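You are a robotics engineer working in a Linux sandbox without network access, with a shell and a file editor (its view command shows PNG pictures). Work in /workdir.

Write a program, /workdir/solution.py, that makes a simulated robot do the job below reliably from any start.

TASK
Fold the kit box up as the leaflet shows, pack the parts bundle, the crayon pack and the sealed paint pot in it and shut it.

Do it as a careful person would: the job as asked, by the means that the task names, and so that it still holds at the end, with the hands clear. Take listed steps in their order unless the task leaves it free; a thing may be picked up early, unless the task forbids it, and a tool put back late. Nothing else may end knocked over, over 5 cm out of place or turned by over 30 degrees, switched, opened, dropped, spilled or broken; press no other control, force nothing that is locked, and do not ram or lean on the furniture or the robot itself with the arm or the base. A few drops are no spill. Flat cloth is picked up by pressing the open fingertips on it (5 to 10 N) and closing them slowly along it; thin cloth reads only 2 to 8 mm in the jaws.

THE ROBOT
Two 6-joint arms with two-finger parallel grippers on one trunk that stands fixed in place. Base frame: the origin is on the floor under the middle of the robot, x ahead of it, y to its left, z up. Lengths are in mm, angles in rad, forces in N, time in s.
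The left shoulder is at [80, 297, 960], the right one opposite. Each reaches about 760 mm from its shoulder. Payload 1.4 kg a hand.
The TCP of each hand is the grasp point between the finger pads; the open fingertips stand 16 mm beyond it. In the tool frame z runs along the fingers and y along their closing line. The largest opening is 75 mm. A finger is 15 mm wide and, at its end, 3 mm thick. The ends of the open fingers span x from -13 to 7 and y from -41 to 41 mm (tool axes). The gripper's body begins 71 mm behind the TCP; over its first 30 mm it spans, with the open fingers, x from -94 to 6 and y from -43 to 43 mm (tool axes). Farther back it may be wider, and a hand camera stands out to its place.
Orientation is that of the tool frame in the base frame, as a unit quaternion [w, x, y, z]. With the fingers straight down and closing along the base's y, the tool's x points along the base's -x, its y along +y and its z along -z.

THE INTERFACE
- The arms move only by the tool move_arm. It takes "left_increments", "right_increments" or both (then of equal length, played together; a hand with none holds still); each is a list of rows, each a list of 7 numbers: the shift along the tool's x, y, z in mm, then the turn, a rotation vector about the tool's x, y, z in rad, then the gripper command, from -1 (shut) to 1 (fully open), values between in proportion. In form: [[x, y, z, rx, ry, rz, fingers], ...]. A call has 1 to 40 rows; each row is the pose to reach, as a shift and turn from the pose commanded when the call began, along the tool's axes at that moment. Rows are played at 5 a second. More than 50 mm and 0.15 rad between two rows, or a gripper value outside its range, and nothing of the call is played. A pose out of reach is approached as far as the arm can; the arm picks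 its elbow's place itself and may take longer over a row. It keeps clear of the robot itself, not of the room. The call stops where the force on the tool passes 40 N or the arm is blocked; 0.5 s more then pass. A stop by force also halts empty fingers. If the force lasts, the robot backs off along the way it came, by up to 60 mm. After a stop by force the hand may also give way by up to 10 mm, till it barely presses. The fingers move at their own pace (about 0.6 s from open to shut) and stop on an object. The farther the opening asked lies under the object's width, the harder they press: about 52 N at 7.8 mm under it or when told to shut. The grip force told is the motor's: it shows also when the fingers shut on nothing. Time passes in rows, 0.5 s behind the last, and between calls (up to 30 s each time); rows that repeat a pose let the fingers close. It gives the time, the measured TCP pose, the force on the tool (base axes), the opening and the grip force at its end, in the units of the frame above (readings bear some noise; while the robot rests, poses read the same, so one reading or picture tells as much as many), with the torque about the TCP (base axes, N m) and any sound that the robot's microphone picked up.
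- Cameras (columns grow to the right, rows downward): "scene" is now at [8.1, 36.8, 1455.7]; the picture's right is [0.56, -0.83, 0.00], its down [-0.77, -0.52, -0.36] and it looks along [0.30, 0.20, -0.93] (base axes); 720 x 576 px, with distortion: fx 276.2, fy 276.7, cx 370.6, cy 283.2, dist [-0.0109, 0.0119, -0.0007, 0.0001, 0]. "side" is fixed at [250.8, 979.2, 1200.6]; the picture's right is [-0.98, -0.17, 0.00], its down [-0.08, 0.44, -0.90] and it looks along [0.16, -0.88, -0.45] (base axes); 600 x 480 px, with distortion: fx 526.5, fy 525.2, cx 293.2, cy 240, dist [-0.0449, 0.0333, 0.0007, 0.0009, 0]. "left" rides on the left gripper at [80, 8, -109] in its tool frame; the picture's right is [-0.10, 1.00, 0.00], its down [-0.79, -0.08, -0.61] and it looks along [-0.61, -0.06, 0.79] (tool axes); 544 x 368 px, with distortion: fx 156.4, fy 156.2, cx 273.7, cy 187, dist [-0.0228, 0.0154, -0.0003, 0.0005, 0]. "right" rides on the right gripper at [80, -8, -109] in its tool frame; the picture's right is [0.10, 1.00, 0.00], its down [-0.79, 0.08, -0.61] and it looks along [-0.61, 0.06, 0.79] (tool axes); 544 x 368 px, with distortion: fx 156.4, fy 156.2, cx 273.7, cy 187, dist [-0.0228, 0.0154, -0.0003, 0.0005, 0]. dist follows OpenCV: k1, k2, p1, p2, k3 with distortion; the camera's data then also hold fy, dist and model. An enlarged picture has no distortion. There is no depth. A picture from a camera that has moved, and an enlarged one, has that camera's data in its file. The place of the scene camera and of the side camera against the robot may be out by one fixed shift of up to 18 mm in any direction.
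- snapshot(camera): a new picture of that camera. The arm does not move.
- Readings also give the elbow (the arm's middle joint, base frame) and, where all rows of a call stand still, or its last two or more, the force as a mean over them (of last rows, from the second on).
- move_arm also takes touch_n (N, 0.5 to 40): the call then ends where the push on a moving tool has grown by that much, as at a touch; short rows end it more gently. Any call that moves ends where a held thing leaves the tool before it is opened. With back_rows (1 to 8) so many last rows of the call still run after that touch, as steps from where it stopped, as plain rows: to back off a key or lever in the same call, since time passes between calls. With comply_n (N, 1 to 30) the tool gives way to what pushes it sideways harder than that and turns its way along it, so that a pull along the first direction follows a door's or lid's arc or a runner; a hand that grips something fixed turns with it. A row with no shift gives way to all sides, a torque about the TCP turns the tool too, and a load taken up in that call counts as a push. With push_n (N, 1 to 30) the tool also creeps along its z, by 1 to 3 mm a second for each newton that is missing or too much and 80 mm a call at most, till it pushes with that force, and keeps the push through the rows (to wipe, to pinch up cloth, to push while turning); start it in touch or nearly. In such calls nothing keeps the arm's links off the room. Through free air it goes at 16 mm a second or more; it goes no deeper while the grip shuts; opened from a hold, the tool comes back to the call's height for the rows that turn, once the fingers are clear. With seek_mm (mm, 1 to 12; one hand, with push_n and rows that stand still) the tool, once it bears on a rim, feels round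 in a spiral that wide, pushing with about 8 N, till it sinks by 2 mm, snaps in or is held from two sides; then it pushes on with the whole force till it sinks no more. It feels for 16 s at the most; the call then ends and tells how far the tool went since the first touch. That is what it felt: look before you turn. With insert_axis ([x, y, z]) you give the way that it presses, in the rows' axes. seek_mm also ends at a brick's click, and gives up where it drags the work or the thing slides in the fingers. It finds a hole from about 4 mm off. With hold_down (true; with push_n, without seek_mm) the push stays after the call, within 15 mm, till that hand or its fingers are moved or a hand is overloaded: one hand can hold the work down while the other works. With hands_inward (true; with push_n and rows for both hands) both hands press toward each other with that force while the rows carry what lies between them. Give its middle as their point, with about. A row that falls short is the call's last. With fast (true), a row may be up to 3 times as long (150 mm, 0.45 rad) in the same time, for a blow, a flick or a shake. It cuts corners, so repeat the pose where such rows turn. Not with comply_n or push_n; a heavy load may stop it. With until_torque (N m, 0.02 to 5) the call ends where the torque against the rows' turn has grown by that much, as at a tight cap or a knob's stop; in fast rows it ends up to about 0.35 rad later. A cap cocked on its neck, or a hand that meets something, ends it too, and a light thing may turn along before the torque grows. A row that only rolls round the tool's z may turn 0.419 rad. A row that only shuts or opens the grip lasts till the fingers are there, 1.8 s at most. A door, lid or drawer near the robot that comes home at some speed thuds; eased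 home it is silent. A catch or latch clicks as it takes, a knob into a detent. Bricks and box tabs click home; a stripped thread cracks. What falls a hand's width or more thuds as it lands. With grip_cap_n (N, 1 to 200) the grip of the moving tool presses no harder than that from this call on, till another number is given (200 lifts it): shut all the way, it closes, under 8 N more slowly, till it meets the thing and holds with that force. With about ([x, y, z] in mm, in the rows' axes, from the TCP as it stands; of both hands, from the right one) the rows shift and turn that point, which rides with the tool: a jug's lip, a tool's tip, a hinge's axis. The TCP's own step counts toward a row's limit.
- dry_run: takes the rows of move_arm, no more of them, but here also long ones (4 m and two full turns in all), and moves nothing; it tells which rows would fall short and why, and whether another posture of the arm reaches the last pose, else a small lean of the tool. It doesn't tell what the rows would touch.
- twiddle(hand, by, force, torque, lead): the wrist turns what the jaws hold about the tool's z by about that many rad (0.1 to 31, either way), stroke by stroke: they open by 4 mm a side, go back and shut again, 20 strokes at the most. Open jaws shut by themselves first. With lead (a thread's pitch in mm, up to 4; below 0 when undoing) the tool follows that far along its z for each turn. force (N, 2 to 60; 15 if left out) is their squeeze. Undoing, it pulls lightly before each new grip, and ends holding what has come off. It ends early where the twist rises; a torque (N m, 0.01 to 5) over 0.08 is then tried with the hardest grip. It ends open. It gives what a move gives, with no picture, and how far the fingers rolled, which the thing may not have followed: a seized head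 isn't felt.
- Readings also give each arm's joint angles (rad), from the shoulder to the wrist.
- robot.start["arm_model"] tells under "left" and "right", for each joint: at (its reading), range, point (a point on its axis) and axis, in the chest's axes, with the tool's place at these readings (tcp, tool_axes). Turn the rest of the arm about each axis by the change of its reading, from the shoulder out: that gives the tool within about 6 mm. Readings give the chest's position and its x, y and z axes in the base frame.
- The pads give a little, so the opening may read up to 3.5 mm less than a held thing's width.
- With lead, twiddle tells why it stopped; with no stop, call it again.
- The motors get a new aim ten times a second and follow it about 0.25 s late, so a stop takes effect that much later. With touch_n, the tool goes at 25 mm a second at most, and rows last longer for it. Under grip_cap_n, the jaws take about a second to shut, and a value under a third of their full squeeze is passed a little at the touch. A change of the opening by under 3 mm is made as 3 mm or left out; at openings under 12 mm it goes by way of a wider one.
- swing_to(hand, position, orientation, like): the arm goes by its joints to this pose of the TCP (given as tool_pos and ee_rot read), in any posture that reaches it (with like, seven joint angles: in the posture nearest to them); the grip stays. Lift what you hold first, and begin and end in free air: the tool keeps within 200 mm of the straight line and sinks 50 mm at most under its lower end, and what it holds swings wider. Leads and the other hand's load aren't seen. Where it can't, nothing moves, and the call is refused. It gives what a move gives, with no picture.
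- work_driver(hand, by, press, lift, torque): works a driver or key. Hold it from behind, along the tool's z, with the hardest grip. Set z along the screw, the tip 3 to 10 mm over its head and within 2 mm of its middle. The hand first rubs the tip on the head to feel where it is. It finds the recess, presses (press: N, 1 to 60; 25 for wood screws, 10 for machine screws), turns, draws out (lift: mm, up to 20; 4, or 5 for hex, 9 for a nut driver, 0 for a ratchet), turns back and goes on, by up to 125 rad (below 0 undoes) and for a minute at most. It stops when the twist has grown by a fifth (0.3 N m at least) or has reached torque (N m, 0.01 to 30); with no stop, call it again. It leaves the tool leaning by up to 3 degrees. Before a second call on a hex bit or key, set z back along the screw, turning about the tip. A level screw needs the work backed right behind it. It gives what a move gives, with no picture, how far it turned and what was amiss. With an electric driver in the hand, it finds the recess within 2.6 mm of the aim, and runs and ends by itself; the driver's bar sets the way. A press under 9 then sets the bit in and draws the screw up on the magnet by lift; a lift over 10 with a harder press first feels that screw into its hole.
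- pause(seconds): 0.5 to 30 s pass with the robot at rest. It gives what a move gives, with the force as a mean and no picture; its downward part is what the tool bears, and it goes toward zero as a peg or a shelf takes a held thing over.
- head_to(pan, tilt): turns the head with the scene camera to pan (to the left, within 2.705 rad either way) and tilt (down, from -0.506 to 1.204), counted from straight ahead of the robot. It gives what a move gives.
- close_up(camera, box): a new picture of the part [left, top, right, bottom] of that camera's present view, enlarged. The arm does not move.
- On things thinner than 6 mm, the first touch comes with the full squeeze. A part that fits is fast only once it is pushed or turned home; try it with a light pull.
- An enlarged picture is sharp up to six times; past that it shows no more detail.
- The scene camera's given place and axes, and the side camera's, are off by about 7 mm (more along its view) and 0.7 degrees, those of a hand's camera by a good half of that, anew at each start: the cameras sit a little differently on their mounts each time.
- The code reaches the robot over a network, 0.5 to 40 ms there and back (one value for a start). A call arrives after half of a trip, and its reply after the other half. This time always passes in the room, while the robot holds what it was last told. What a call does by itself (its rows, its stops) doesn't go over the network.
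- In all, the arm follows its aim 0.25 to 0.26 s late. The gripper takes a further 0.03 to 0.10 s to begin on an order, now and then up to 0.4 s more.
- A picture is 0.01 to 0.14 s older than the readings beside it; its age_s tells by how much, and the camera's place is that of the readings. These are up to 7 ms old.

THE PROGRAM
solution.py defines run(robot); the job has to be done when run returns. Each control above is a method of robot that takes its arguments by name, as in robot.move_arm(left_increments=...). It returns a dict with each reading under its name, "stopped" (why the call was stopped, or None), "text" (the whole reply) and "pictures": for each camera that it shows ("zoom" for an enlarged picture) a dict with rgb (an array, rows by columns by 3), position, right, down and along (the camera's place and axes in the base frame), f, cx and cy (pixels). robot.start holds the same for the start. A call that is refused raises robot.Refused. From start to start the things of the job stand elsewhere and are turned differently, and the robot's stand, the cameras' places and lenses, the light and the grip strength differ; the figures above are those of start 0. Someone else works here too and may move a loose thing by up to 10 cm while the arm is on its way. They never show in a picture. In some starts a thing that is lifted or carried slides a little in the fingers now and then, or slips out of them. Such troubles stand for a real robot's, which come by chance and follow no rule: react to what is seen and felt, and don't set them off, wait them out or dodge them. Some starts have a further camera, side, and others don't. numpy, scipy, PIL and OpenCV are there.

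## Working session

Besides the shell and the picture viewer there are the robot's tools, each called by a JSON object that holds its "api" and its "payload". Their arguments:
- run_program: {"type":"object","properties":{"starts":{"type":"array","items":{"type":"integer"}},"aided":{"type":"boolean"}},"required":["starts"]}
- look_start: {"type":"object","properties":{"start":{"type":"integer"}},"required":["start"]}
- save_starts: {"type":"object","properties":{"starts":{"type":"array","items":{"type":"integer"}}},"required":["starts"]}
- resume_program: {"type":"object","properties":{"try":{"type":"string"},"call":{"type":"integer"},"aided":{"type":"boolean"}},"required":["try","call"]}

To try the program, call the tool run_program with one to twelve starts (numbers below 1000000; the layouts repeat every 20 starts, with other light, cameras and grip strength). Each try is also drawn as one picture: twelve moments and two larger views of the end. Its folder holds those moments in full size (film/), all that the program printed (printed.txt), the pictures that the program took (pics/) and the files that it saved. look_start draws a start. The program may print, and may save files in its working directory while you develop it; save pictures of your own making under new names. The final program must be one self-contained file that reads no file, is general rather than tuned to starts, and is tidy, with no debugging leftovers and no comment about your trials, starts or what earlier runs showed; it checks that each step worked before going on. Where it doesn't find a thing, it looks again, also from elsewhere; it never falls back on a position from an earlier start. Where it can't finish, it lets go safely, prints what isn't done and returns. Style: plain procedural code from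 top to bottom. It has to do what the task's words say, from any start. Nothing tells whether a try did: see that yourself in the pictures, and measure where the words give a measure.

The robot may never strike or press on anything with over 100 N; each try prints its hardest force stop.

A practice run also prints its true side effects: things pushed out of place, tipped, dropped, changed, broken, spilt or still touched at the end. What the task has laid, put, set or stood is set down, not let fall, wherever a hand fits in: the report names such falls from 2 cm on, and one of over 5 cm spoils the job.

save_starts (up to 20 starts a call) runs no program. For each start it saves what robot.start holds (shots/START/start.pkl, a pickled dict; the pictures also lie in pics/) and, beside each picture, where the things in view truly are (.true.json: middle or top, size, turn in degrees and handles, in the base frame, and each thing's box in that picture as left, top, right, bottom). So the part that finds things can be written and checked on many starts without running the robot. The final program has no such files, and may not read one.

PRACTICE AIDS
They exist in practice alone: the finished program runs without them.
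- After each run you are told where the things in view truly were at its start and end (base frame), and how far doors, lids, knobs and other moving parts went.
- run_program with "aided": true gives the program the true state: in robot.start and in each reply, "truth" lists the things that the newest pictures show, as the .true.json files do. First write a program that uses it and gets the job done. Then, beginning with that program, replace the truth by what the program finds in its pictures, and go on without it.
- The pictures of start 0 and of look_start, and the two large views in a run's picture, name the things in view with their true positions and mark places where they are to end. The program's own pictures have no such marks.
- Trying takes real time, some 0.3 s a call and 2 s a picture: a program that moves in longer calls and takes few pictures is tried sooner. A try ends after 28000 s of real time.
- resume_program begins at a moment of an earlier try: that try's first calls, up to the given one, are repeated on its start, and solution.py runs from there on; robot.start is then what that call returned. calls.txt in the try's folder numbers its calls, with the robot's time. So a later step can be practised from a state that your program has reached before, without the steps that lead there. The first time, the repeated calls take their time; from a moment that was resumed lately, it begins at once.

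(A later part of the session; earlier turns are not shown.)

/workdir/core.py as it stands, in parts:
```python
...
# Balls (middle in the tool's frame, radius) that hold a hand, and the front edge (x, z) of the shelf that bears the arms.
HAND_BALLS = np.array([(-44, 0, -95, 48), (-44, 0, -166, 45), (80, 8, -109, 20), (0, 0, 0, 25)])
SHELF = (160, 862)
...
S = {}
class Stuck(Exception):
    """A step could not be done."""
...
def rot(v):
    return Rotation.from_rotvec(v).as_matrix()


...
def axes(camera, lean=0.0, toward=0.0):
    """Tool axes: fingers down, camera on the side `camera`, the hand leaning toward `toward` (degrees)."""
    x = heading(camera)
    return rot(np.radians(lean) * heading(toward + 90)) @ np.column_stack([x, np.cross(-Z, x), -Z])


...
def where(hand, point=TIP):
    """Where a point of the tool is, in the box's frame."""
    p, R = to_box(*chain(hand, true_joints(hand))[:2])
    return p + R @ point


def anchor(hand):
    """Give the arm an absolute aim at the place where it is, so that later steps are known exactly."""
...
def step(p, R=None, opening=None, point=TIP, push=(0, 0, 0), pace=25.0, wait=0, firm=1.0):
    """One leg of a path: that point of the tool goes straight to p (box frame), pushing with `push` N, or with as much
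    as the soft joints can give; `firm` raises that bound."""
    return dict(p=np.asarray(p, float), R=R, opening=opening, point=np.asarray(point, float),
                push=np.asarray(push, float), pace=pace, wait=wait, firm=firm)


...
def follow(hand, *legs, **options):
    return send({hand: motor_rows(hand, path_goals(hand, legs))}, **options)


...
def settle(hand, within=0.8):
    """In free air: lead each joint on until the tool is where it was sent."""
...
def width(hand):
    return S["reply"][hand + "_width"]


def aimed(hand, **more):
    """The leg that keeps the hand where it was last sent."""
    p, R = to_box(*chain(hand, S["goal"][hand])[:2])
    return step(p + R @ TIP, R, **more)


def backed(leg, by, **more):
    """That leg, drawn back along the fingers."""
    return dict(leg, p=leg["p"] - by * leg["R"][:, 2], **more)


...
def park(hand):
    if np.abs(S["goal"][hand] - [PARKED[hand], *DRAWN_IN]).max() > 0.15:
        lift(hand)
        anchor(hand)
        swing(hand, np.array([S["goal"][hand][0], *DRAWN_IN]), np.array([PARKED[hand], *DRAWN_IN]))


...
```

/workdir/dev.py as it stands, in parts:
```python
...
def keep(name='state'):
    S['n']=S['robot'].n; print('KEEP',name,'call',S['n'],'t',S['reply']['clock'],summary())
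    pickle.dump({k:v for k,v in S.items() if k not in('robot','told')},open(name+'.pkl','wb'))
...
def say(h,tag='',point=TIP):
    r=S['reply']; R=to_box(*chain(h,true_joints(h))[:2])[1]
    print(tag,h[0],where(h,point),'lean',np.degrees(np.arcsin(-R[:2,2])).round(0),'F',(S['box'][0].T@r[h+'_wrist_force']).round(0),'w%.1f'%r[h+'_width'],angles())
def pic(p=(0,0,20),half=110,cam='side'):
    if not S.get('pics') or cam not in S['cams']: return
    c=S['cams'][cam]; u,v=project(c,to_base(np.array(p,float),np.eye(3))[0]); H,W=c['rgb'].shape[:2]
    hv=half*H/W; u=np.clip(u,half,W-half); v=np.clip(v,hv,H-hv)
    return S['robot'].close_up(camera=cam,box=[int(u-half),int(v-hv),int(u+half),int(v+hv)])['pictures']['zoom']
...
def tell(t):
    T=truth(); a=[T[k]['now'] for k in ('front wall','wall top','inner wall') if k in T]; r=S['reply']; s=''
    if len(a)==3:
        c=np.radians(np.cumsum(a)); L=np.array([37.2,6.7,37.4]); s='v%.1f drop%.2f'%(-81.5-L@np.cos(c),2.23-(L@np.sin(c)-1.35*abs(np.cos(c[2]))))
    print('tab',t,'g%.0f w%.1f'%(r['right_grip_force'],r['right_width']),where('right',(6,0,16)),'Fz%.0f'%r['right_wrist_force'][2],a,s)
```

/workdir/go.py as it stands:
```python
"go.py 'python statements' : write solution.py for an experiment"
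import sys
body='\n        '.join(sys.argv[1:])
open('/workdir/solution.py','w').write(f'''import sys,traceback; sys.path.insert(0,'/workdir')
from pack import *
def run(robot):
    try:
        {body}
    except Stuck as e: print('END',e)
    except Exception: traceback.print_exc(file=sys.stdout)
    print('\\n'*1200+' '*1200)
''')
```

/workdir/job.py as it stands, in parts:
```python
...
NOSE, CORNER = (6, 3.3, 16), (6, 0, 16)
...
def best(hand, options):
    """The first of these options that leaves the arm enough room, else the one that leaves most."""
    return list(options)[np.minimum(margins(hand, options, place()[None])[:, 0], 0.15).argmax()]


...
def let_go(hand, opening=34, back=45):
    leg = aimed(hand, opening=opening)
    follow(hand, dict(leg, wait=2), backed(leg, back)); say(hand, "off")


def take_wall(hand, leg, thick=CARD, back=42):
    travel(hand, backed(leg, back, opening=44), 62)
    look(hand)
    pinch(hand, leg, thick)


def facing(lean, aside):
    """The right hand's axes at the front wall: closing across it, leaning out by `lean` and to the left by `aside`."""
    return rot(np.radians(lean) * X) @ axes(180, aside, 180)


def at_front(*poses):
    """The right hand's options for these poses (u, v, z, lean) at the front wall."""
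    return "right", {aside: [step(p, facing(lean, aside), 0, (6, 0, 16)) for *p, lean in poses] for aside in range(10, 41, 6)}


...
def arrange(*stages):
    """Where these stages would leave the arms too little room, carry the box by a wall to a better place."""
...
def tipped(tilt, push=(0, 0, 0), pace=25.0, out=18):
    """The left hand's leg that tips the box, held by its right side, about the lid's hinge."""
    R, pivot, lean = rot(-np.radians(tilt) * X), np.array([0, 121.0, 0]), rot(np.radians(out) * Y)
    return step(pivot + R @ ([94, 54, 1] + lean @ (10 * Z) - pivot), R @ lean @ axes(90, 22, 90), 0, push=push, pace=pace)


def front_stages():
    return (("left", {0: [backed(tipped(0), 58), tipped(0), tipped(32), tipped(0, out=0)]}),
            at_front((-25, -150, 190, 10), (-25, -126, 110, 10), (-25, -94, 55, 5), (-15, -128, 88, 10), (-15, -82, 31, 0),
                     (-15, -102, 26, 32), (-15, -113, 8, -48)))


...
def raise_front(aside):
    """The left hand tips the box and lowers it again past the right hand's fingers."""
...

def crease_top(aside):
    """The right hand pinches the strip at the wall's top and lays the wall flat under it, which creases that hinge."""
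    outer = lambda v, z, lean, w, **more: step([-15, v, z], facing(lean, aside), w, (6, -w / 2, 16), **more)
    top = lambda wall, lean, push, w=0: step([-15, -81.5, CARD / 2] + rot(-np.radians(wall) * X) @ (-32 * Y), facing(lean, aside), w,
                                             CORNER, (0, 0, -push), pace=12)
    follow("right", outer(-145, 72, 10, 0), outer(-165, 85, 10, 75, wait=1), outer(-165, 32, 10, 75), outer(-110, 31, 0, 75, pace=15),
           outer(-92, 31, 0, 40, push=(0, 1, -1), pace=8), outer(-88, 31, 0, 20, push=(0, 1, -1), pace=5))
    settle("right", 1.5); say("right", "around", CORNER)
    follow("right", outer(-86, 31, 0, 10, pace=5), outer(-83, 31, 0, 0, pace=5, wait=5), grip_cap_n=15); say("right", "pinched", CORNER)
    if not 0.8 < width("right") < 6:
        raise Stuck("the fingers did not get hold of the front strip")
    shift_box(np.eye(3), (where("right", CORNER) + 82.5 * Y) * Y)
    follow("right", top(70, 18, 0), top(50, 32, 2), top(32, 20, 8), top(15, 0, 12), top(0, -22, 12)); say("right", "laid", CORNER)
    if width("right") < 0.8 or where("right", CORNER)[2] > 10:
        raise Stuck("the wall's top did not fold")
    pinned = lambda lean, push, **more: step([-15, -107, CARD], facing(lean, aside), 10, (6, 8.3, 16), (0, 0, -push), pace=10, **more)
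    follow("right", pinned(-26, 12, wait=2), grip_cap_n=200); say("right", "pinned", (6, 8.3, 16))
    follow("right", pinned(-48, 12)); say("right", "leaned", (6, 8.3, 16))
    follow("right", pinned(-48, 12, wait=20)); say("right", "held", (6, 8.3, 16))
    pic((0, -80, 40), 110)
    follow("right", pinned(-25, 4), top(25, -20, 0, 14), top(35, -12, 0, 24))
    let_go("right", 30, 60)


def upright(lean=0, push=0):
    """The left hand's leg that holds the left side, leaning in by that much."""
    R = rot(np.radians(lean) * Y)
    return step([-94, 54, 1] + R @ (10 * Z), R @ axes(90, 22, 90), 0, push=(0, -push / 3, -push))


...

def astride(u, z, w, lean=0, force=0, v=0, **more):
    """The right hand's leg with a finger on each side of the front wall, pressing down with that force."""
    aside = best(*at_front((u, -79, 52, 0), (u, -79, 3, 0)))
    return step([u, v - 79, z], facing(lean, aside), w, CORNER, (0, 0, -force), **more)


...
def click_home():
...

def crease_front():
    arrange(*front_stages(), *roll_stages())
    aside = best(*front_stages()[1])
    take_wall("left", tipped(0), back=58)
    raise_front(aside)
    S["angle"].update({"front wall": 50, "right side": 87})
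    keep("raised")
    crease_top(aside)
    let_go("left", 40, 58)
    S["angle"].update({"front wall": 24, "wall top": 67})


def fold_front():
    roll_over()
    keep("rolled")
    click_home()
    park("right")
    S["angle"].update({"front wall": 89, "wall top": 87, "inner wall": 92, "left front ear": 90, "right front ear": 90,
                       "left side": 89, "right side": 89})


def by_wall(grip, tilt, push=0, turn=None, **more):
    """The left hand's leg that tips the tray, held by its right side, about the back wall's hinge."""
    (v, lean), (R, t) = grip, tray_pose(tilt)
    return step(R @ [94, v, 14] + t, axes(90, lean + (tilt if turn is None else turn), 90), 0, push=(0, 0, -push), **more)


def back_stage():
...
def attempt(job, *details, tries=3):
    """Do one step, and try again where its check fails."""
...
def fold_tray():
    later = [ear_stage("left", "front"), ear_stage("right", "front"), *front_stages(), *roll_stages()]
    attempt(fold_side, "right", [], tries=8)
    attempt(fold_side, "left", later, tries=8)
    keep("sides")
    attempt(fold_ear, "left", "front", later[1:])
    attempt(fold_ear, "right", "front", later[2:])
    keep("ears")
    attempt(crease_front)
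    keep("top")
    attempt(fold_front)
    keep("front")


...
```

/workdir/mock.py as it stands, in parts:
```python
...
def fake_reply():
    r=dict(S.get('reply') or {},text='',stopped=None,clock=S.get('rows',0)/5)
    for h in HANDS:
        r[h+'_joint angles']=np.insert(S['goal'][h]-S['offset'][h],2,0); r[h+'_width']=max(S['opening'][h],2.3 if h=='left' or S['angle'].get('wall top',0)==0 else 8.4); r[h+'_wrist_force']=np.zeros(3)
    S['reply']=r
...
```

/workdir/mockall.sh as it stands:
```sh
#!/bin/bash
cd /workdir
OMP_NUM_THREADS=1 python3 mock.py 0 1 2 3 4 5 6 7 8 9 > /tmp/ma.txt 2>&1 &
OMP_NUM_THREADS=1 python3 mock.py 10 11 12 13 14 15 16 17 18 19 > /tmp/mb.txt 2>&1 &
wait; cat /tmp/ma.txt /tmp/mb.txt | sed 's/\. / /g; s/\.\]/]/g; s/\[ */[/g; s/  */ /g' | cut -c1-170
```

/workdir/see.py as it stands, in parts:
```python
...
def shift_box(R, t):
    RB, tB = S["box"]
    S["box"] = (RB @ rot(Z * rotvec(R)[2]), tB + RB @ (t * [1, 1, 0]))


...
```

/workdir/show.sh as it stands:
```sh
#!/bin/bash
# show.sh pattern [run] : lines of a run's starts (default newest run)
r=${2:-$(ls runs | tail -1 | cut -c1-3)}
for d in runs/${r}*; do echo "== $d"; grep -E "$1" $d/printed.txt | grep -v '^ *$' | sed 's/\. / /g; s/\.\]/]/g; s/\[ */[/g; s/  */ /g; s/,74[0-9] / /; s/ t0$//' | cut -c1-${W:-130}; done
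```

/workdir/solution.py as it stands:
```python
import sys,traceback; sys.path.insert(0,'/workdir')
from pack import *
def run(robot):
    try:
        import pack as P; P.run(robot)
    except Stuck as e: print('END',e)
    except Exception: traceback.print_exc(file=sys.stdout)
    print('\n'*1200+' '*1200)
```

```bash
cd /workdir && python3 - <<'E'
s=open('job.py').read()
a=s.index('def crease_top('); b=s.index('def astride(')
s=s[:a]+'''def upright(slant, lean=0, push=0):
    """The left hand's leg that holds the left side, leaning in by that much."""
    R = rot(np.radians(lean) * Y)
    return step([-94, 54, 1] + R @ (10 * Z), R @ axes(90, slant, 90), 0, push=(0, -push / 3, -push))


def roll_stages():
    return (("left", {slant: [upright(slant), backed(upright(slant), 58)] for slant in (22, 17, 12)}),
            at_front((15, -176, 66, 24), (15, -100, 62, 24), (15, -70, 18, 20)), at_front((15, -76, 9, -12), (15, -79, 3, 0)))


def roll_over():
    """The right hand's inner finger pushes the wall up and rolls its top over and down, the other follows outside the wall.
    The left hand holds the left side upright, for where a side leans out, its ear stands in the way."""
    slant, aside = best(*roll_stages()[0]), best(*roll_stages()[1])
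    leg = lambda v, z, inward=0, down=0, w=33, lean=24, pace=7, **more: step(
        [15, v, z], facing(lean, aside), w, (6, w / 2 + 3.3, 16), (0, inward, -down), pace=pace, **more)
    tip = lambda: where("right", (6, width("right") / 2 + 3.3, 16))
    rolled = lambda: np.degrees(np.arctan2(tip()[1] + 82.5, tip()[2] - 39))
    follow("right", leg(-125, 66, pace=15), leg(-155, 62, pace=15))
    let_go("left", 40, 58)
    take_wall("left", upright(slant, -8), back=58)
    follow("left", upright(slant, 0, 6), upright(slant, 1, 12)); say("left", "upright")
    follow("right", leg(-128, 56, pace=12), leg(-104, 62, 1.5), leg(-84, 65, 3.5, wait=4)); say("right", f"wall up {tip()}")
    pic((0, -80, 40), 110)
    if abs(tip()[1] + 82) < 12:
        shift_box(np.eye(3), (tip() + 82 * Y) * Y)
    force = 7
    for _ in range(12):
        before = rolled()
        a = np.radians(min(before + 22, 100))
        follow("right", leg(29 * np.sin(a) - 82.5, 29 * np.cos(a) + 39, force * np.cos(a - 0.2), force * np.sin(a - 0.2), wait=1)); say("right", f"roll {force} {tip()} {rolled():.0f}")
        if rolled() > 95:
            break
        force = min(14, force + 1.5 * (rolled() < before + 12))
    else:
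        raise Stuck("the wall's top does not fold over the ears")
    pic((0, -80, 40), 110)
    follow("right", leg(-52, 28, 2, 9, wait=12)); say("right", f"held {tip()}")
    let_go("left", 40, 58)
    park("left")
    follow("right", leg(-52, 21, 1, 12, 31, 18, 5, wait=1), leg(-55, 14, 0, 12, 26, 12, 5, wait=1)); say("right", f"down {tip()}")
    pic((0, -80, 40), 110)


'''+s[b:]
a=s.index('def crease_front('); b=s.index('def by_wall(')
s=s[:a]+'''def fold_front():
    arrange(*front_stages(), *roll_stages())
    take_wall("left", tipped(0), back=58)
    raise_front(best(*front_stages()[1]))
    S["angle"].update({"front wall": 50, "right side": 87})
    keep("raised")
    roll_over()
    keep("rolled")
    click_home()
    park("right")
    S["angle"].update({"front wall": 89, "wall top": 87, "inner wall": 92, "left front ear": 90, "right front ear": 90,
                       "left side": 89, "right side": 89})


'''+s[b:]
s=s.replace('''    attempt(crease_front)
    keep("top")
''','')
s=s.replace('''(-25, -94, 55, 5), (-15, -128, 88, 10), (-15, -82, 31, 0),
                     (-15, -102, 26, 32), (-15, -113, 8, -48)))''','''(-25, -94, 55, 5)))''')
open('job.py','w').write(s)
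s=open('core.py').read()
s=s.replace("(80, 8, -109, 20)","(80, 8, -109, 36)")
open('core.py','w').write(s)
s=open('mock.py').read()
s=s.replace("2.3 if h=='left' or S['angle'].get('wall top',0)==0 else 8.4","2.3 if h=='left' else 8.4")
open('mock.py','w').write(s)
E
python3 go.py "restore(robot,'150_start105/raised'); S['pics']=True; S['la']={}; import job as J; print([margins(*st,place()[None]).round(1).ravel() for st in J.roll_stages()]); J.roll_over(); keep('rolled'); J.click_home()"; V=1 ./mockall.sh | grep -E "==|STUCK|ok |Error|for fold_front|!" | cut -c1-110 | head -70
```

```text
== 0 [360 256 23]
 ok 626 s
== 1 [347 184 37]
 ok 585 s
== 2 [422 123 72]
 ok 627 s
== 3 [323 158 63]
 ok 586 s
== 4 [431 137 54]
 ok 658 s
== 5 [300 151 25]
 ok 596 s
== 6 [407 192 53]
 ok 587 s
== 7 [380 55 29]
 ok 600 s
== 8 [393 165 44]
 ok 580 s
== 9 [341 171 47]
 ok 594 s
== 10 [404 273 20]
 ok 590 s
== 11 [336 211 39]
 ok 637 s
== 12 [363 231 13]
 ok 613 s
== 13 [333 202 69]
 ok 619 s
== 14 [377 249 68]
 ok 620 s
== 15 [390 110 19]
 ok 650 s
== 16 [311 93 24]
 ok 582 s
== 17 [368 93 31]
 ok 595 s
== 18 [376 122 35]
 ok 629 s
== 19 [366 97 21]
 ok 605 s
```

{"api": "resume_program", "payload": {"try": "150_start105", "call": 142, "aided": true}}

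```text
start 105: the program ran to its end; ended at 318 s after 26 calls; force stops 0; side effects: none; picture: runs/151_start105/film.png
truly, at the start (base frame, mm): kit box middle [300.0, 151.0, 741.0], turned 25.0 degrees; parts bundle middle [443.0, -64.0, 755.0], turned 108.0 degrees; kit box inside top [299.0, 152.0, 743.0], turned 25.0 degrees; crayon pack middle [519.0, -39.0, 755.0], turned 108.0 degrees; sealed paint pot middle [595.0, -15.0, 759.0], turned 108.0 degrees; kit box right side middle [402.0, 199.0, 741.0], turned to 0.0 degrees (shut 90.0, open 0.0); kit box right back ear middle [359.0, 288.0, 741.0], turned to 0.0 degrees (shut 90.0, open 0.0); kit box back wall middle [257.0, 242.0, 741.0], turned to -0.0 degrees (shut 90.0, open 0.0); kit box right front ear middle [444.0, 107.0, 741.0], turned to 0.0 degrees (shut 90.0, open 0.0); kit box front wall middle [342.0, 60.0, 741.0], turned to -0.0 degrees (shut 90.0, open 0.0); kit box left front ear middle [241.0, 12.0, 741.0], turned to 0.0 degrees (shut 90.0, open 0.0); kit box inner wall middle [361.0, 21.0, 741.0], turned to 0.0 degrees (shut 90.0, open 0.0); kit box wall top middle [352.0, 40.0, 741.0], turned to 0.0 degrees (shut 90.0, open 0.0); kit box left side middle [198.0, 103.0, 741.0], turned to 0.0 degrees (shut 90.0, open 0.0); box leaflet middle [465.0, 420.0, 873.0], turned -41.0 degrees; kit box left back ear middle [156.0, 193.0, 741.0], turned to 0.0 degrees (shut 90.0, open 0.0)
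truly, at the end (base frame, mm): kit box middle [389.0, 183.0, 742.0], turned 48.0 degrees; parts bundle middle [443.0, -64.0, 755.0], turned 108.0 degrees; kit box inside top [388.0, 184.0, 743.0], turned 48.0 degrees; crayon pack middle [519.0, -39.0, 755.0], turned 108.0 degrees; sealed paint pot middle [595.0, -15.0, 759.0], turned 108.0 degrees; kit box front wall middle [461.0, 118.0, 753.0], turned to 36.9 degrees (shut 90.0, open 0.0); kit box wall top middle [474.0, 107.0, 766.0], turned to 1.2 degrees (shut 90.0, open 0.0); kit box inner wall middle [487.0, 96.0, 779.0], turned to 1.3 degrees (shut 90.0, open 0.0); kit box left front ear middle [401.0, 74.0, 762.0], turned to 80.9 degrees (shut 90.0, open 0.0); kit box right front ear middle [496.0, 185.0, 761.0], turned to 90.8 degrees (shut 90.0, open 0.0); kit box left side middle [325.0, 112.0, 760.0], turned to 84.4 degrees (shut 90.0, open 0.0); kit box right side middle [453.0, 253.0, 760.0], turned to 87.6 degrees (shut 90.0, open 0.0); kit box back wall middle [315.0, 250.0, 742.0], turned to -0.0 degrees (shut 90.0, open 0.0); goods board middle [519.0, -39.0, 743.0], turned 108.0 degrees; kit box left back ear middle [250.0, 176.0, 759.0], turned to -8.4 degrees (shut 90.0, open 0.0); kit box right back ear middle [383.0, 323.0, 760.0], turned to -14.9 degrees (shut 90.0, open 0.0)
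truly, parts that move: kit box right side turns from 90 (shut) to 0 (open) degrees: 0 at the start, 0 to 152.8 on the way, 87.6 at the end; kit box right back ear turns from 90 (shut) to 0 (open) degrees: 0 at the start, -46.7 to 0.2 on the way, -14.9 at the end; kit box back wall turns from 90 (shut) to 0 (open) degrees: -0 at the start, -0.2 to 14.7 on the way, -0 at the end; kit box right front ear turns from 90 (shut) to 0 (open) degrees: 0 at the start, -46.2 to 156.4 on the way, 90.8 at the end; kit box front wall turns from 90 (shut) to 0 (open) degrees: -0 at the start, -0 to 74.1 on the way, 36.9 at the end; kit box left front ear turns from 90 (shut) to 0 (open) degrees: 0 at the start, -22.1 to 139.5 on the way, 80.9 at the end; kit box inner wall turns from 90 (shut) to 0 (open) degrees: 0 at the start, 0 to 8.5 on the way, 1.3 at the end; kit box wall top turns from 90 (shut) to 0 (open) degrees: 0 at the start, 0 to 10.1 on the way, 1.2 at the end
 [ 13.3 -80.    6.1] Fz-2 [36.9, 1.2, 1.3] v-145.4 drop-46.94
END the front wall did not roll over
```

```bash
cd /workdir && W=160 ./show.sh '.' | tail -42
```

```text
== runs/151_start105
[array([-0.1, -0 , 0.1]), array([-1.3, -1 , -0.7, -0.5, -0.2, 0.1]), array([-0.8, -0.6, -0.3, -0 , 0.2, 0.5])]
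off l [93.2 76.6 65.3] lean [-1 22] F [0 -2 -6] w40.3 RS=88 LFE=81 RFE=91 FW=38 RBE=-15 box 377,180 47
 look148 l [33] [-10 -1] -2.8 err [6 9] 
pinch l [-94.4 56.9 10.9] lean [-8 12] F [-0 1 2] w2.3 LS=82 LBE=-8
upright l [-92.8 56.2 10.3] lean [1 12] F [-2 5 12] w2.3 LS=91 LFE=86 box 377,180 47
wall up [10.7 -59.5 70.3] r [16.3 -78.8 64.9] lean [-39 -22] F [4 -1 -1] w33.1 
roll 7 [-8.8 -28.8 39.9] 89 r [-3.6 -48 34.1] lean [-34 -22] F [1 -1 2] w33.1 
roll 7.0 [-12.7 -36.5 17.4] 115 r [-8.2 -55.8 11.9] lean [-33 -20] F [-2 2 8] w32.7 box 377,180 47
held [-14.1 -34.2 16.2] r [-9.5 -53.4 10.5] lean [-33 -21] F [-2 -1 14] w32.7 box 378,180 47
off l [-91.7 65.8 67.3] lean [1 12] F [-1 0 -5] w40.3 LS=84 LFE=81
down [-14.7 -39.9 7.3] r [-9.6 -56.4 6.6] lean [-33 -12] F [-1 2 12] w25.8 box 378,181 47
KEEP rolled call 161 t 307.6 LS=84 RS=88 LFE=81 RFE=91 FW=37 LBE=-8 RBE=-15 box 378,181 47
tab astride g0 w22.8 [-4 -61.7 4.8] Fz8 [37.0, 1.2, 1.3] v-145.3 drop-47.05
tab w16 g0 w16.0 [6.4 -73.3 4.7] Fz4 [36.9, 1.2, 1.3] v-145.4 drop-46.94
tab w12 g0 w11.8 [7.8 -74.3 6 ] Fz1 [36.9, 1.2, 1.3] v-145.4 drop-46.94
tab w8 g0 w8.0 [7.2 -74.5 5.4] Fz2 [36.9, 1.2, 1.3] v-145.4 drop-46.94
tab w4 g0 w3.4 [7.4 -75.7 5.1] Fz2 [36.9, 1.2, 1.3] v-145.4 drop-46.94
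tab w0 g40 w0.0 [7.4 -76.1 4.5] Fz3 [36.9, 1.2, 1.3] v-145.4 drop-46.94
tab squeezed g40 w0.0 [13.3 -80 6.1] Fz-2 [36.9, 1.2, 1.3] v-145.4 drop-46.94
END the front wall did not roll over
```

```bash
cd /workdir && python3 - <<'E'
s=open('job.py').read()
s=s.replace('''    follow("right", leg(-125, 66, pace=15), leg(-155, 62, pace=15))
''','''    follow("right", leg(-88, 62, 3, w=0, wait=10, pace=12), leg(-125, 50, w=0, pace=15), leg(-158, 36, pace=15))
''')
s=s.replace('''follow("right", leg(-128, 56, pace=12), leg(-104, 62, 1.5), leg(-84, 65, 3.5, wait=4))''','''follow("right", leg(-135, 38, pace=12), leg(-120, 48, 1), leg(-103, 58, 2), leg(-84, 62, 3.5, wait=4))''')
s=s.replace("at_front((15, -176, 66, 24),","at_front((15, -176, 30, 24),")
open('job.py','w').write(s)
E
```

```text
(no output)
```

{"api": "resume_program", "payload": {"try": "150_start105", "call": 142, "aided": true}}

```text
start 105: the program ran to its end; ended at 356 s after 52 calls; force stops 0; side effects: none; picture: runs/152_start105/film.png
truly, at the start (base frame, mm): kit box middle [300.0, 151.0, 741.0], turned 25.0 degrees; parts bundle middle [443.0, -64.0, 755.0], turned 108.0 degrees; kit box inside top [299.0, 152.0, 743.0], turned 25.0 degrees; crayon pack middle [519.0, -39.0, 755.0], turned 108.0 degrees; sealed paint pot middle [595.0, -15.0, 759.0], turned 108.0 degrees; kit box right side middle [402.0, 199.0, 741.0], turned to 0.0 degrees (shut 90.0, open 0.0); kit box right back ear middle [359.0, 288.0, 741.0], turned to 0.0 degrees (shut 90.0, open 0.0); kit box back wall middle [257.0, 242.0, 741.0], turned to -0.0 degrees (shut 90.0, open 0.0); kit box right front ear middle [444.0, 107.0, 741.0], turned to 0.0 degrees (shut 90.0, open 0.0); kit box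 front wall middle [342.0, 60.0, 741.0], turned to -0.0 degrees (shut 90.0, open 0.0); kit box left front ear middle [241.0, 12.0, 741.0], turned to 0.0 degrees (shut 90.0, open 0.0); kit box inner wall middle [361.0, 21.0, 741.0], turned to 0.0 degrees (shut 90.0, open 0.0); kit box wall top middle [352.0, 40.0, 741.0], turned to 0.0 degrees (shut 90.0, open 0.0); kit box left side middle [198.0, 103.0, 741.0], turned to 0.0 degrees (shut 90.0, open 0.0); box leaflet middle [465.0, 420.0, 873.0], turned -41.0 degrees; kit box left back ear middle [156.0, 193.0, 741.0], turned to 0.0 degrees (shut 90.0, open 0.0)
truly, at the end (base frame, mm): kit box middle [303.0, 218.0, 742.0], turned 42.0 degrees; parts bundle middle [443.0, -64.0, 755.0], turned 108.0 degrees; kit box inside top [302.0, 219.0, 743.0], turned 42.0 degrees; crayon pack middle [519.0, -39.0, 755.0], turned 108.0 degrees; sealed paint pot middle [595.0, -15.0, 759.0], turned 108.0 degrees; kit box wall top middle [377.0, 134.0, 766.0], turned to 55.9 degrees (shut 90.0, open 0.0); kit box front wall middle [368.0, 146.0, 752.0], turned to 35.3 degrees (shut 90.0, open 0.0); kit box inner wall middle [367.0, 146.0, 779.0], turned to 57.0 degrees (shut 90.0, open 0.0); kit box right front ear middle [410.0, 207.0, 761.0], turned to 87.7 degrees (shut 90.0, open 0.0); kit box left front ear middle [303.0, 107.0, 762.0], turned to 77.9 degrees (shut 90.0, open 0.0); kit box right side middle [374.0, 281.0, 760.0], turned to 87.6 degrees (shut 90.0, open 0.0); kit box left side middle [232.0, 154.0, 760.0], turned to 84.5 degrees (shut 90.0, open 0.0); goods board middle [519.0, -39.0, 743.0], turned 108.0 degrees; kit box back wall middle [237.0, 293.0, 742.0], turned to -0.0 degrees (shut 90.0, open 0.0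); kit box right back ear middle [313.0, 358.0, 760.0], turned to -14.9 degrees (shut 90.0, open 0.0); kit box left back ear middle [164.0, 227.0, 759.0], turned to -8.4 degrees (shut 90.0, open 0.0)
truly, parts that move: kit box right side turns from 90 (shut) to 0 (open) degrees: 0 at the start, 0 to 92.5 on the way, 87.6 at the end; kit box right back ear turns from 90 (shut) to 0 (open) degrees: 0 at the start, -14.9 to 0 on the way, -14.9 at the end; kit box back wall turns from 90 (shut) to 0 (open) degrees: -0 at the start, -1.1 to 0.5 on the way, -0 at the end; kit box right front ear turns from 90 (shut) to 0 (open) degrees: 0 at the start, 0 to 108.6 on the way, 87.7 at the end; kit box front wall turns from 90 (shut) to 0 (open) degrees: -0 at the start, -0 to 91.7 on the way, 35.3 at the end; kit box left front ear turns from 90 (shut) to 0 (open) degrees: 0 at the start, 0 to 108 on the way, 77.9 at the end; kit box inner wall turns from 90 (shut) to 0 (open) degrees: 0 at the start, 0 to 110 on the way, 57 at the end; kit box wall top turns from 90 (shut) to 0 (open) degrees: 0 at the start, 0 to 99.2 on the way, 55.9 at the end
[-30.7 -80.3   9.2] Fz-1 [35.3, 55.9, 57.0] v-79.9 drop-44.53
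END the front wall did not roll over
```

```bash
cd /workdir && W=160 ./show.sh '.' | tail -42
```

```text
== runs/152_start105
[array([-0.1, -0 , 0.1]), array([-1.2, -1 , -0.7, -0.4, -0.1, 0.1]), array([-0.8, -0.6, -0.3, -0 , 0.2, 0.5])]
off l [88.5 77.2 65 ] lean [-1 22] F [1 -1 -3] w40.3 RS=88 LFE=81 RFE=91 FW=44 RBE=-15 box 377,180 47
 look148 l [29] [-10 -1] -3.1 err [7 9] 
pinch l [-94.3 56.6 11 ] lean [-8 12] F [-0 0 3] w2.3 LS=81 LBE=-8 box 378,181 46
upright l [-92.5 52.5 10.6] lean [0 12] F [-2 8 8] w2.3 LS=90 LFE=86 box 380,180 47
wall up [15.2 -75.5 65 ] r [20.2 -94.9 60.3] lean [-40 -19] F [7 -5 -2] w32.7 LFE=90 FW=91 WT=5 IW=3 box 380,180 47 t1
roll 7 [15.6 -71.5 65 ] 23 r [20.3 -91.1 60.6] lean [-40 -18] F [4 -8 -2] w32.7 LFE=94 RFE=96 WT=14 IW=10 box 380,181 48 t1
roll 7.0 [16.9 -68.3 61.2] 33 r [21.4 -87.9 57.2] lean [-41 -17] F [1 -6 5] w32.7 LFE=108 RFE=109 WT=16 box 379,182 48
roll 8.5 [15.7 -56.5 50.5] 66 r [20.3 -76.1 46.2] lean [-40 -18] F [-2 -5 6] w32.7 WT=52 IW=12
roll 8.5 [15.8 -54.9 36.8] 94 r [20.3 -74.7 32.6] lean [-40 -17] F [0 -2 10] w33.1 LFE=105 RFE=107 WT=82
roll 8.5 [15.8 -57 35.8] 97 r [20.2 -77 31.5] lean [-40 -17] F [-0 0 10] w33.4 
held [15.5 -54.1 34.1] r [20 -73.9 29.6] lean [-40 -18] F [-4 -3 14] w33.1 RS=91 WT=87
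off l [-91.4 60.2 68.6] lean [1 12] F [-1 -0 -4] w40.3 
down [14.7 -56.4 30 ] r [19.1 -73.4 30.2] lean [-40 -9] F [-3 -1 14] w26.6 LS=92 LFE=103 RFE=103 WT=92 IW=15 box 380,182 48
KEEP rolled call 164 t 313.2 LS=92 RS=92 LFE=103 RFE=103 FW=91 WT=92 IW=15 LBE=-8 RBE=-15 box 380,182 48
tab astride g4 w22.0 [18.3 -76.7 24 ] Fz10 [90.9, 99.2, 46.0] v-53.5 drop-2.00
tab w16 g17 w17.9 [24.6 -76.8 25.9] Fz7 [90.8, 97.1, 55.3] v-57.5 drop-0.05
tab w12 g52 w16.7 [24.7 -76.5 25.8] Fz7 [90.9, 96.4, 56.3] v-57.6 drop-0.01
tab w8 g52 w16.7 [24.7 -77.4 25.7] Fz7 [90.9, 95.8, 57.1] v-57.7 drop-0.03
tab w4 g52 w16.7 [24.7 -77 25.6] Fz7 [90.9, 95.2, 58.0] v-57.9 drop-0.02
tab w0 g52 w16.3 [24.7 -77 25.6] Fz8 [90.9, 94.6, 58.9] v-58.1 drop-0.01
tab squeezed g46 w8.4 [28 -77 27.4] Fz0 [89.9, 70.1, 110.0] v-75.3 drop0.14
tab light g40 w0.0 [-21.1 -79.4 41.4] Fz0 [53.4, 58.0, 58.5] v-64.4 drop-39.10
tab stroked g40 w0.0 [-46 -93.4 -2 ] Fz14 [31.3, 55.9, 57.2] v-83.2 drop-44.46
tab open g0 w39.9 [-31 -74.7 12.3] Fz-3 [34.6, 55.9, 57.1] v-80.5 drop-44.49
tab on top g39 w0.0 [-29.4 -76.3 38.9] Fz2 [35.3, 55.9, 57.0] v-79.9 drop-44.53
tab press 9 g40 w0.0 [-56.5 -76.8 8.1] Fz2 [35.3, 55.9, 57.0] v-79.9 drop-44.53
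tab off g0 w60.4 [-30.4 -69.3 66.4] Fz-1 [35.3, 55.9, 57.0] v-79.9 drop-44.53
tab astride g0 w21.7 [-40.7 -70.8 2.7] Fz5 [35.3, 55.9, 57.0] v-79.9 drop-44.53
tab w16 g1 w15.6 [-39.5 -72.7 2.9] Fz3 [35.3, 55.9, 57.0] v-79.9 drop-44.53
tab w12 g0 w11.8 [-37.8 -73.9 2.8] Fz1 [35.3, 55.9, 57.0] v-79.9 drop-44.53
tab w8 g0 w7.2 [-37.1 -76.4 3.3] Fz1 [35.3, 55.9, 57.0] v-79.9 drop-44.53
tab w4 g0 w4.2 [-36.4 -77.6 2.2] Fz0 [35.3, 55.9, 57.0] v-79.9 drop-44.53
tab w0 g40 w0.0 [-36.4 -77.5 2.2] Fz1 [35.3, 55.9, 57.0] v-79.9 drop-44.53
tab squeezed g40 w0.0 [-30.7 -80.3 9.2] Fz-1 [35.3, 55.9, 57.0] v-79.9 drop-44.53
END the front wall did not roll over
```

```bash
cd /workdir && python3 - <<'E'
s=open('job.py').read()
a=s.index('def astride('); b=s.index('def fold_front(')
s=s[:a]+'''def astride(z, w, lean=0, force=0, v=0, u=15, **more):
    """The right hand's leg with a finger on each side of the front wall, pressing down with that force."""
    aside = best(*at_front((u, -79, 52, 0), (u, -79, 3, 0)))
    return step([u, v - 79, z], facing(lean, aside), w, CORNER, (0, 0, -force), **more)


def drive_tabs():
    """One fingertip drives the inner wall's edge across the base. Rocking the shut hand shears the double wall: outward
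    lifts the tabs over the base, inward takes them down into their slots."""
    follow("right", astride(10, 24, 0, 7, 6, pace=7), astride(9, 22, -12, 6, 3, pace=7), grip_cap_n=200); tell("astride")
    for w in (16, 12, 8, 0):
        follow("right", astride(9, w, -12, 2, pace=4, wait=2)); tell(f"w{w}")
    for out in (4, 8, 0, 12):
        if not S["clicks"]:
            z = where("right", CORNER)[2]
            follow("right", astride(z, 0, out, pace=10, wait=3)); tell("out")
            for lean in (-5, -14, -23):
                if not S["clicks"]:
                    follow("right", astride(z, 0, lean, 13, pace=8, wait=2)); tell(f"in {lean}")
    if not S["clicks"]:
        raise Stuck("the front wall's tabs did not click")
    shift_box(np.eye(3), (where("right", (6, width("right") / 2, 16)) + 74.5 * Y) * Y)
    follow("right", dict(aimed("right"), opening=34, wait=2), astride(20, 34, pace=15), astride(54, 34)); tell("open")


def seat_tabs():
    """The shut fingers press on the inner edge of the wall's top."""
    on_top = lambda z, force=0, **more: astride(z, 0, 0, force, 3, -30, **more)
    anchor("right")
    follow("right", on_top(52, wait=2))
    settle("right")
    follow("right", on_top(38, pace=3)); tell("on top")
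    for force in (9, 18):
        if where("right", CORNER)[2] > 27:
            follow("right", on_top(39, force, pace=5, wait=2)); tell(f"press {force}")
    follow("right", on_top(39, pace=8), on_top(60)); tell("off")


'''+s[b:]
s=s.replace("    click_home()\n","    drive_tabs()\n    seat_tabs()\n")
open('job.py','w').write(s)
E
python3 go.py "restore(robot,'152/rolled'); S['pics']=True; S['la']={}; import job as J; J.drive_tabs(); J.seat_tabs()"
```

```text
(no output)
```

{"api": "resume_program", "payload": {"try": "152_start105", "call": 164, "aided": true}}

```text
start 105: the program ran to its end; ended at 351 s after 23 calls; force stops 0; side effects: none; picture: runs/153_start105/film.png
truly, at the start (base frame, mm): kit box middle [300.0, 151.0, 741.0], turned 25.0 degrees; parts bundle middle [443.0, -64.0, 755.0], turned 108.0 degrees; kit box inside top [299.0, 152.0, 743.0], turned 25.0 degrees; crayon pack middle [519.0, -39.0, 755.0], turned 108.0 degrees; sealed paint pot middle [595.0, -15.0, 759.0], turned 108.0 degrees; kit box right side middle [402.0, 199.0, 741.0], turned to 0.0 degrees (shut 90.0, open 0.0); kit box right back ear middle [359.0, 288.0, 741.0], turned to 0.0 degrees (shut 90.0, open 0.0); kit box back wall middle [257.0, 242.0, 741.0], turned to -0.0 degrees (shut 90.0, open 0.0); kit box right front ear middle [444.0, 107.0, 741.0], turned to 0.0 degrees (shut 90.0, open 0.0); kit box front wall middle [342.0, 60.0, 741.0], turned to -0.0 degrees (shut 90.0, open 0.0); kit box left front ear middle [241.0, 12.0, 741.0], turned to 0.0 degrees (shut 90.0, open 0.0); kit box inner wall middle [361.0, 21.0, 741.0], turned to 0.0 degrees (shut 90.0, open 0.0); kit box wall top middle [352.0, 40.0, 741.0], turned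 to 0.0 degrees (shut 90.0, open 0.0); kit box left side middle [198.0, 103.0, 741.0], turned to 0.0 degrees (shut 90.0, open 0.0); box leaflet middle [465.0, 420.0, 873.0], turned -41.0 degrees; kit box left back ear middle [156.0, 193.0, 741.0], turned to 0.0 degrees (shut 90.0, open 0.0)
truly, at the end (base frame, mm): kit box middle [372.0, 186.0, 742.0], turned 47.0 degrees; parts bundle middle [443.0, -64.0, 755.0], turned 108.0 degrees; kit box inside top [371.0, 187.0, 743.0], turned 47.0 degrees; crayon pack middle [519.0, -39.0, 755.0], turned 108.0 degrees; sealed paint pot middle [595.0, -15.0, 759.0], turned 108.0 degrees; kit box wall top middle [430.0, 133.0, 779.0], turned to 83.9 degrees (shut 90.0, open 0.0); kit box inner wall middle [427.0, 135.0, 761.0], turned to 94.9 degrees (shut 90.0, open 0.0); kit box front wall middle [432.0, 130.0, 760.0], turned to 89.2 degrees (shut 90.0, open 0.0); kit box left front ear middle [381.0, 80.0, 761.0], turned to 89.4 degrees (shut 90.0, open 0.0); kit box left side middle [308.0, 117.0, 760.0], turned to 88.3 degrees (shut 90.0, open 0.0); kit box right front ear middle [479.0, 185.0, 761.0], turned to 89.4 degrees (shut 90.0, open 0.0); kit box right side middle [437.0, 255.0, 760.0], turned to 88.4 degrees (shut 90.0, open 0.0); kit box left back ear middle [233.0, 182.0, 760.0], turned to -8.4 degrees (shut 90.0, open 0.0); kit box back wall middle [299.0, 254.0, 742.0], turned to -0.0 degrees (shut 90.0, open 0.0); goods board middle [519.0, -39.0, 743.0], turned 108.0 degrees; kit box right back ear middle [368.0, 327.0, 760.0], turned to -14.9 degrees (shut 90.0, open 0.0)
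truly, parts that move: kit box right side turns from 90 (shut) to 0 (open) degrees: 0 at the start, 0 to 92.5 on the way, 88.4 at the end; kit box right back ear turns from 90 (shut) to 0 (open) degrees: 0 at the start, -14.9 to 0 on the way, -14.9 at the end; kit box back wall turns from 90 (shut) to 0 (open) degrees: -0 at the start, -0.8 to 0.7 on the way, -0 at the end; kit box right front ear turns from 90 (shut) to 0 (open) degrees: 0 at the start, 0 to 108.6 on the way, 89.4 at the end; kit box front wall turns from 90 (shut) to 0 (open) degrees: -0 at the start, -0 to 91.7 on the way, 89.2 at the end; kit box left front ear turns from 90 (shut) to 0 (open) degrees: 0 at the start, 0 to 108 on the way, 89.4 at the end; kit box inner wall turns from 90 (shut) to 0 (open) degrees: 0 at the start, 0 to 120.1 on the way, 94.9 at the end; kit box wall top turns from 90 (shut) to 0 (open) degrees: 0 at the start, 0 to 99.2 on the way, 83.9 at the end
95.0] v-74.1 drop1.67
tab off g40 w0.0 [-31.4 -76.5  65.4] Fz-1 [89.2, 83.9, 94.9] v-74.1 drop1.65
```

```bash
cd /workdir && W=160 ./show.sh '.' | tail -42
```

```text
== runs/153_start105
tab astride g4 w22.0 [17.6 -76.5 24.2] Fz8 [90.9, 99.2, 45.1] v-53.0 drop-2.31
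tab w16 g16 w18.2 [21.5 -79.2 25.3] Fz6 [90.6, 96.9, 55.9] v-57.7 drop-0.05
tab w12 g49 w16.7 [22.8 -76.6 25.4] Fz7 [90.9, 95.8, 57.2] v-57.8 drop-0.00
tab w8 g49 w16.3 [22.8 -76.3 25.3] Fz7 [90.9, 95.3, 57.9] v-57.9 drop-0.01
tab w0 g48 w16.3 [22.8 -75.9 25.3] Fz7 [90.9, 94.8, 58.6] v-58.0 drop-0.01
tab out g52 w11.8 [20.2 -77.2 30.5] Fz-2 [88.2, 96.2, 60.5] v-60.1 drop0.00
tab in -5 g52 w12.2 [12.7 -74.7 25.8] Fz13 [88.2, 96.6, 60.0] v-60.1 drop0.02
tab in -14 g52 w13.3 [13.5 -74.9 27.4] Fz15 [88.3, 96.7, 59.7] v-59.9 drop0.02
tab in -23 g53 w14.1 [14.2 -72.9 29.6] Fz16 [90.7, 88.8, 67.8] v-59.9 drop-0.00
tab out g45 w7.6 [17 -79.1 33.5] Fz-1 [90.7, 57.8, 120.1] v-74.4 drop-1.05
tab in -5 g45 w8.0 [12.9 -74.4 31.1] Fz14 [90.6, 61.6, 117.8] v-75.2 drop-0.69
tab in -14 g50 w8.7 [12.9 -73.7 30.8] Fz14 [90.7, 72.3, 107.9] v-75.2 drop0.49
 SOUND ['heard: click, click']
tab in -23 g52 w9.5 [13.3 -73.7 30.7] Fz16 [90.7, 79.2, 101.4] v-75.3 drop1.28
tab open g0 w33.4 [15.6 -79.7 57.7] Fz-2 [89.3, 78.4, 100.3] v-74.1 drop1.03
tab on top g40 w0.0 [-30.3 -75.5 40.3] Fz3 [89.3, 78.4, 100.3] v-74.1 drop1.03
tab press 9 g40 w0.0 [-31.1 -76.6 40.2] Fz9 [89.3, 78.4, 100.3] v-74.1 drop1.03
tab press 18 g40 w0.0 [-33.8 -76.3 37.6] Fz18 [89.4, 83.9, 95.0] v-74.1 drop1.67
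tab off g40 w0.0 [-31.4 -76.5 65.4] Fz-1 [89.2, 83.9, 94.9] v-74.1 drop1.65
```

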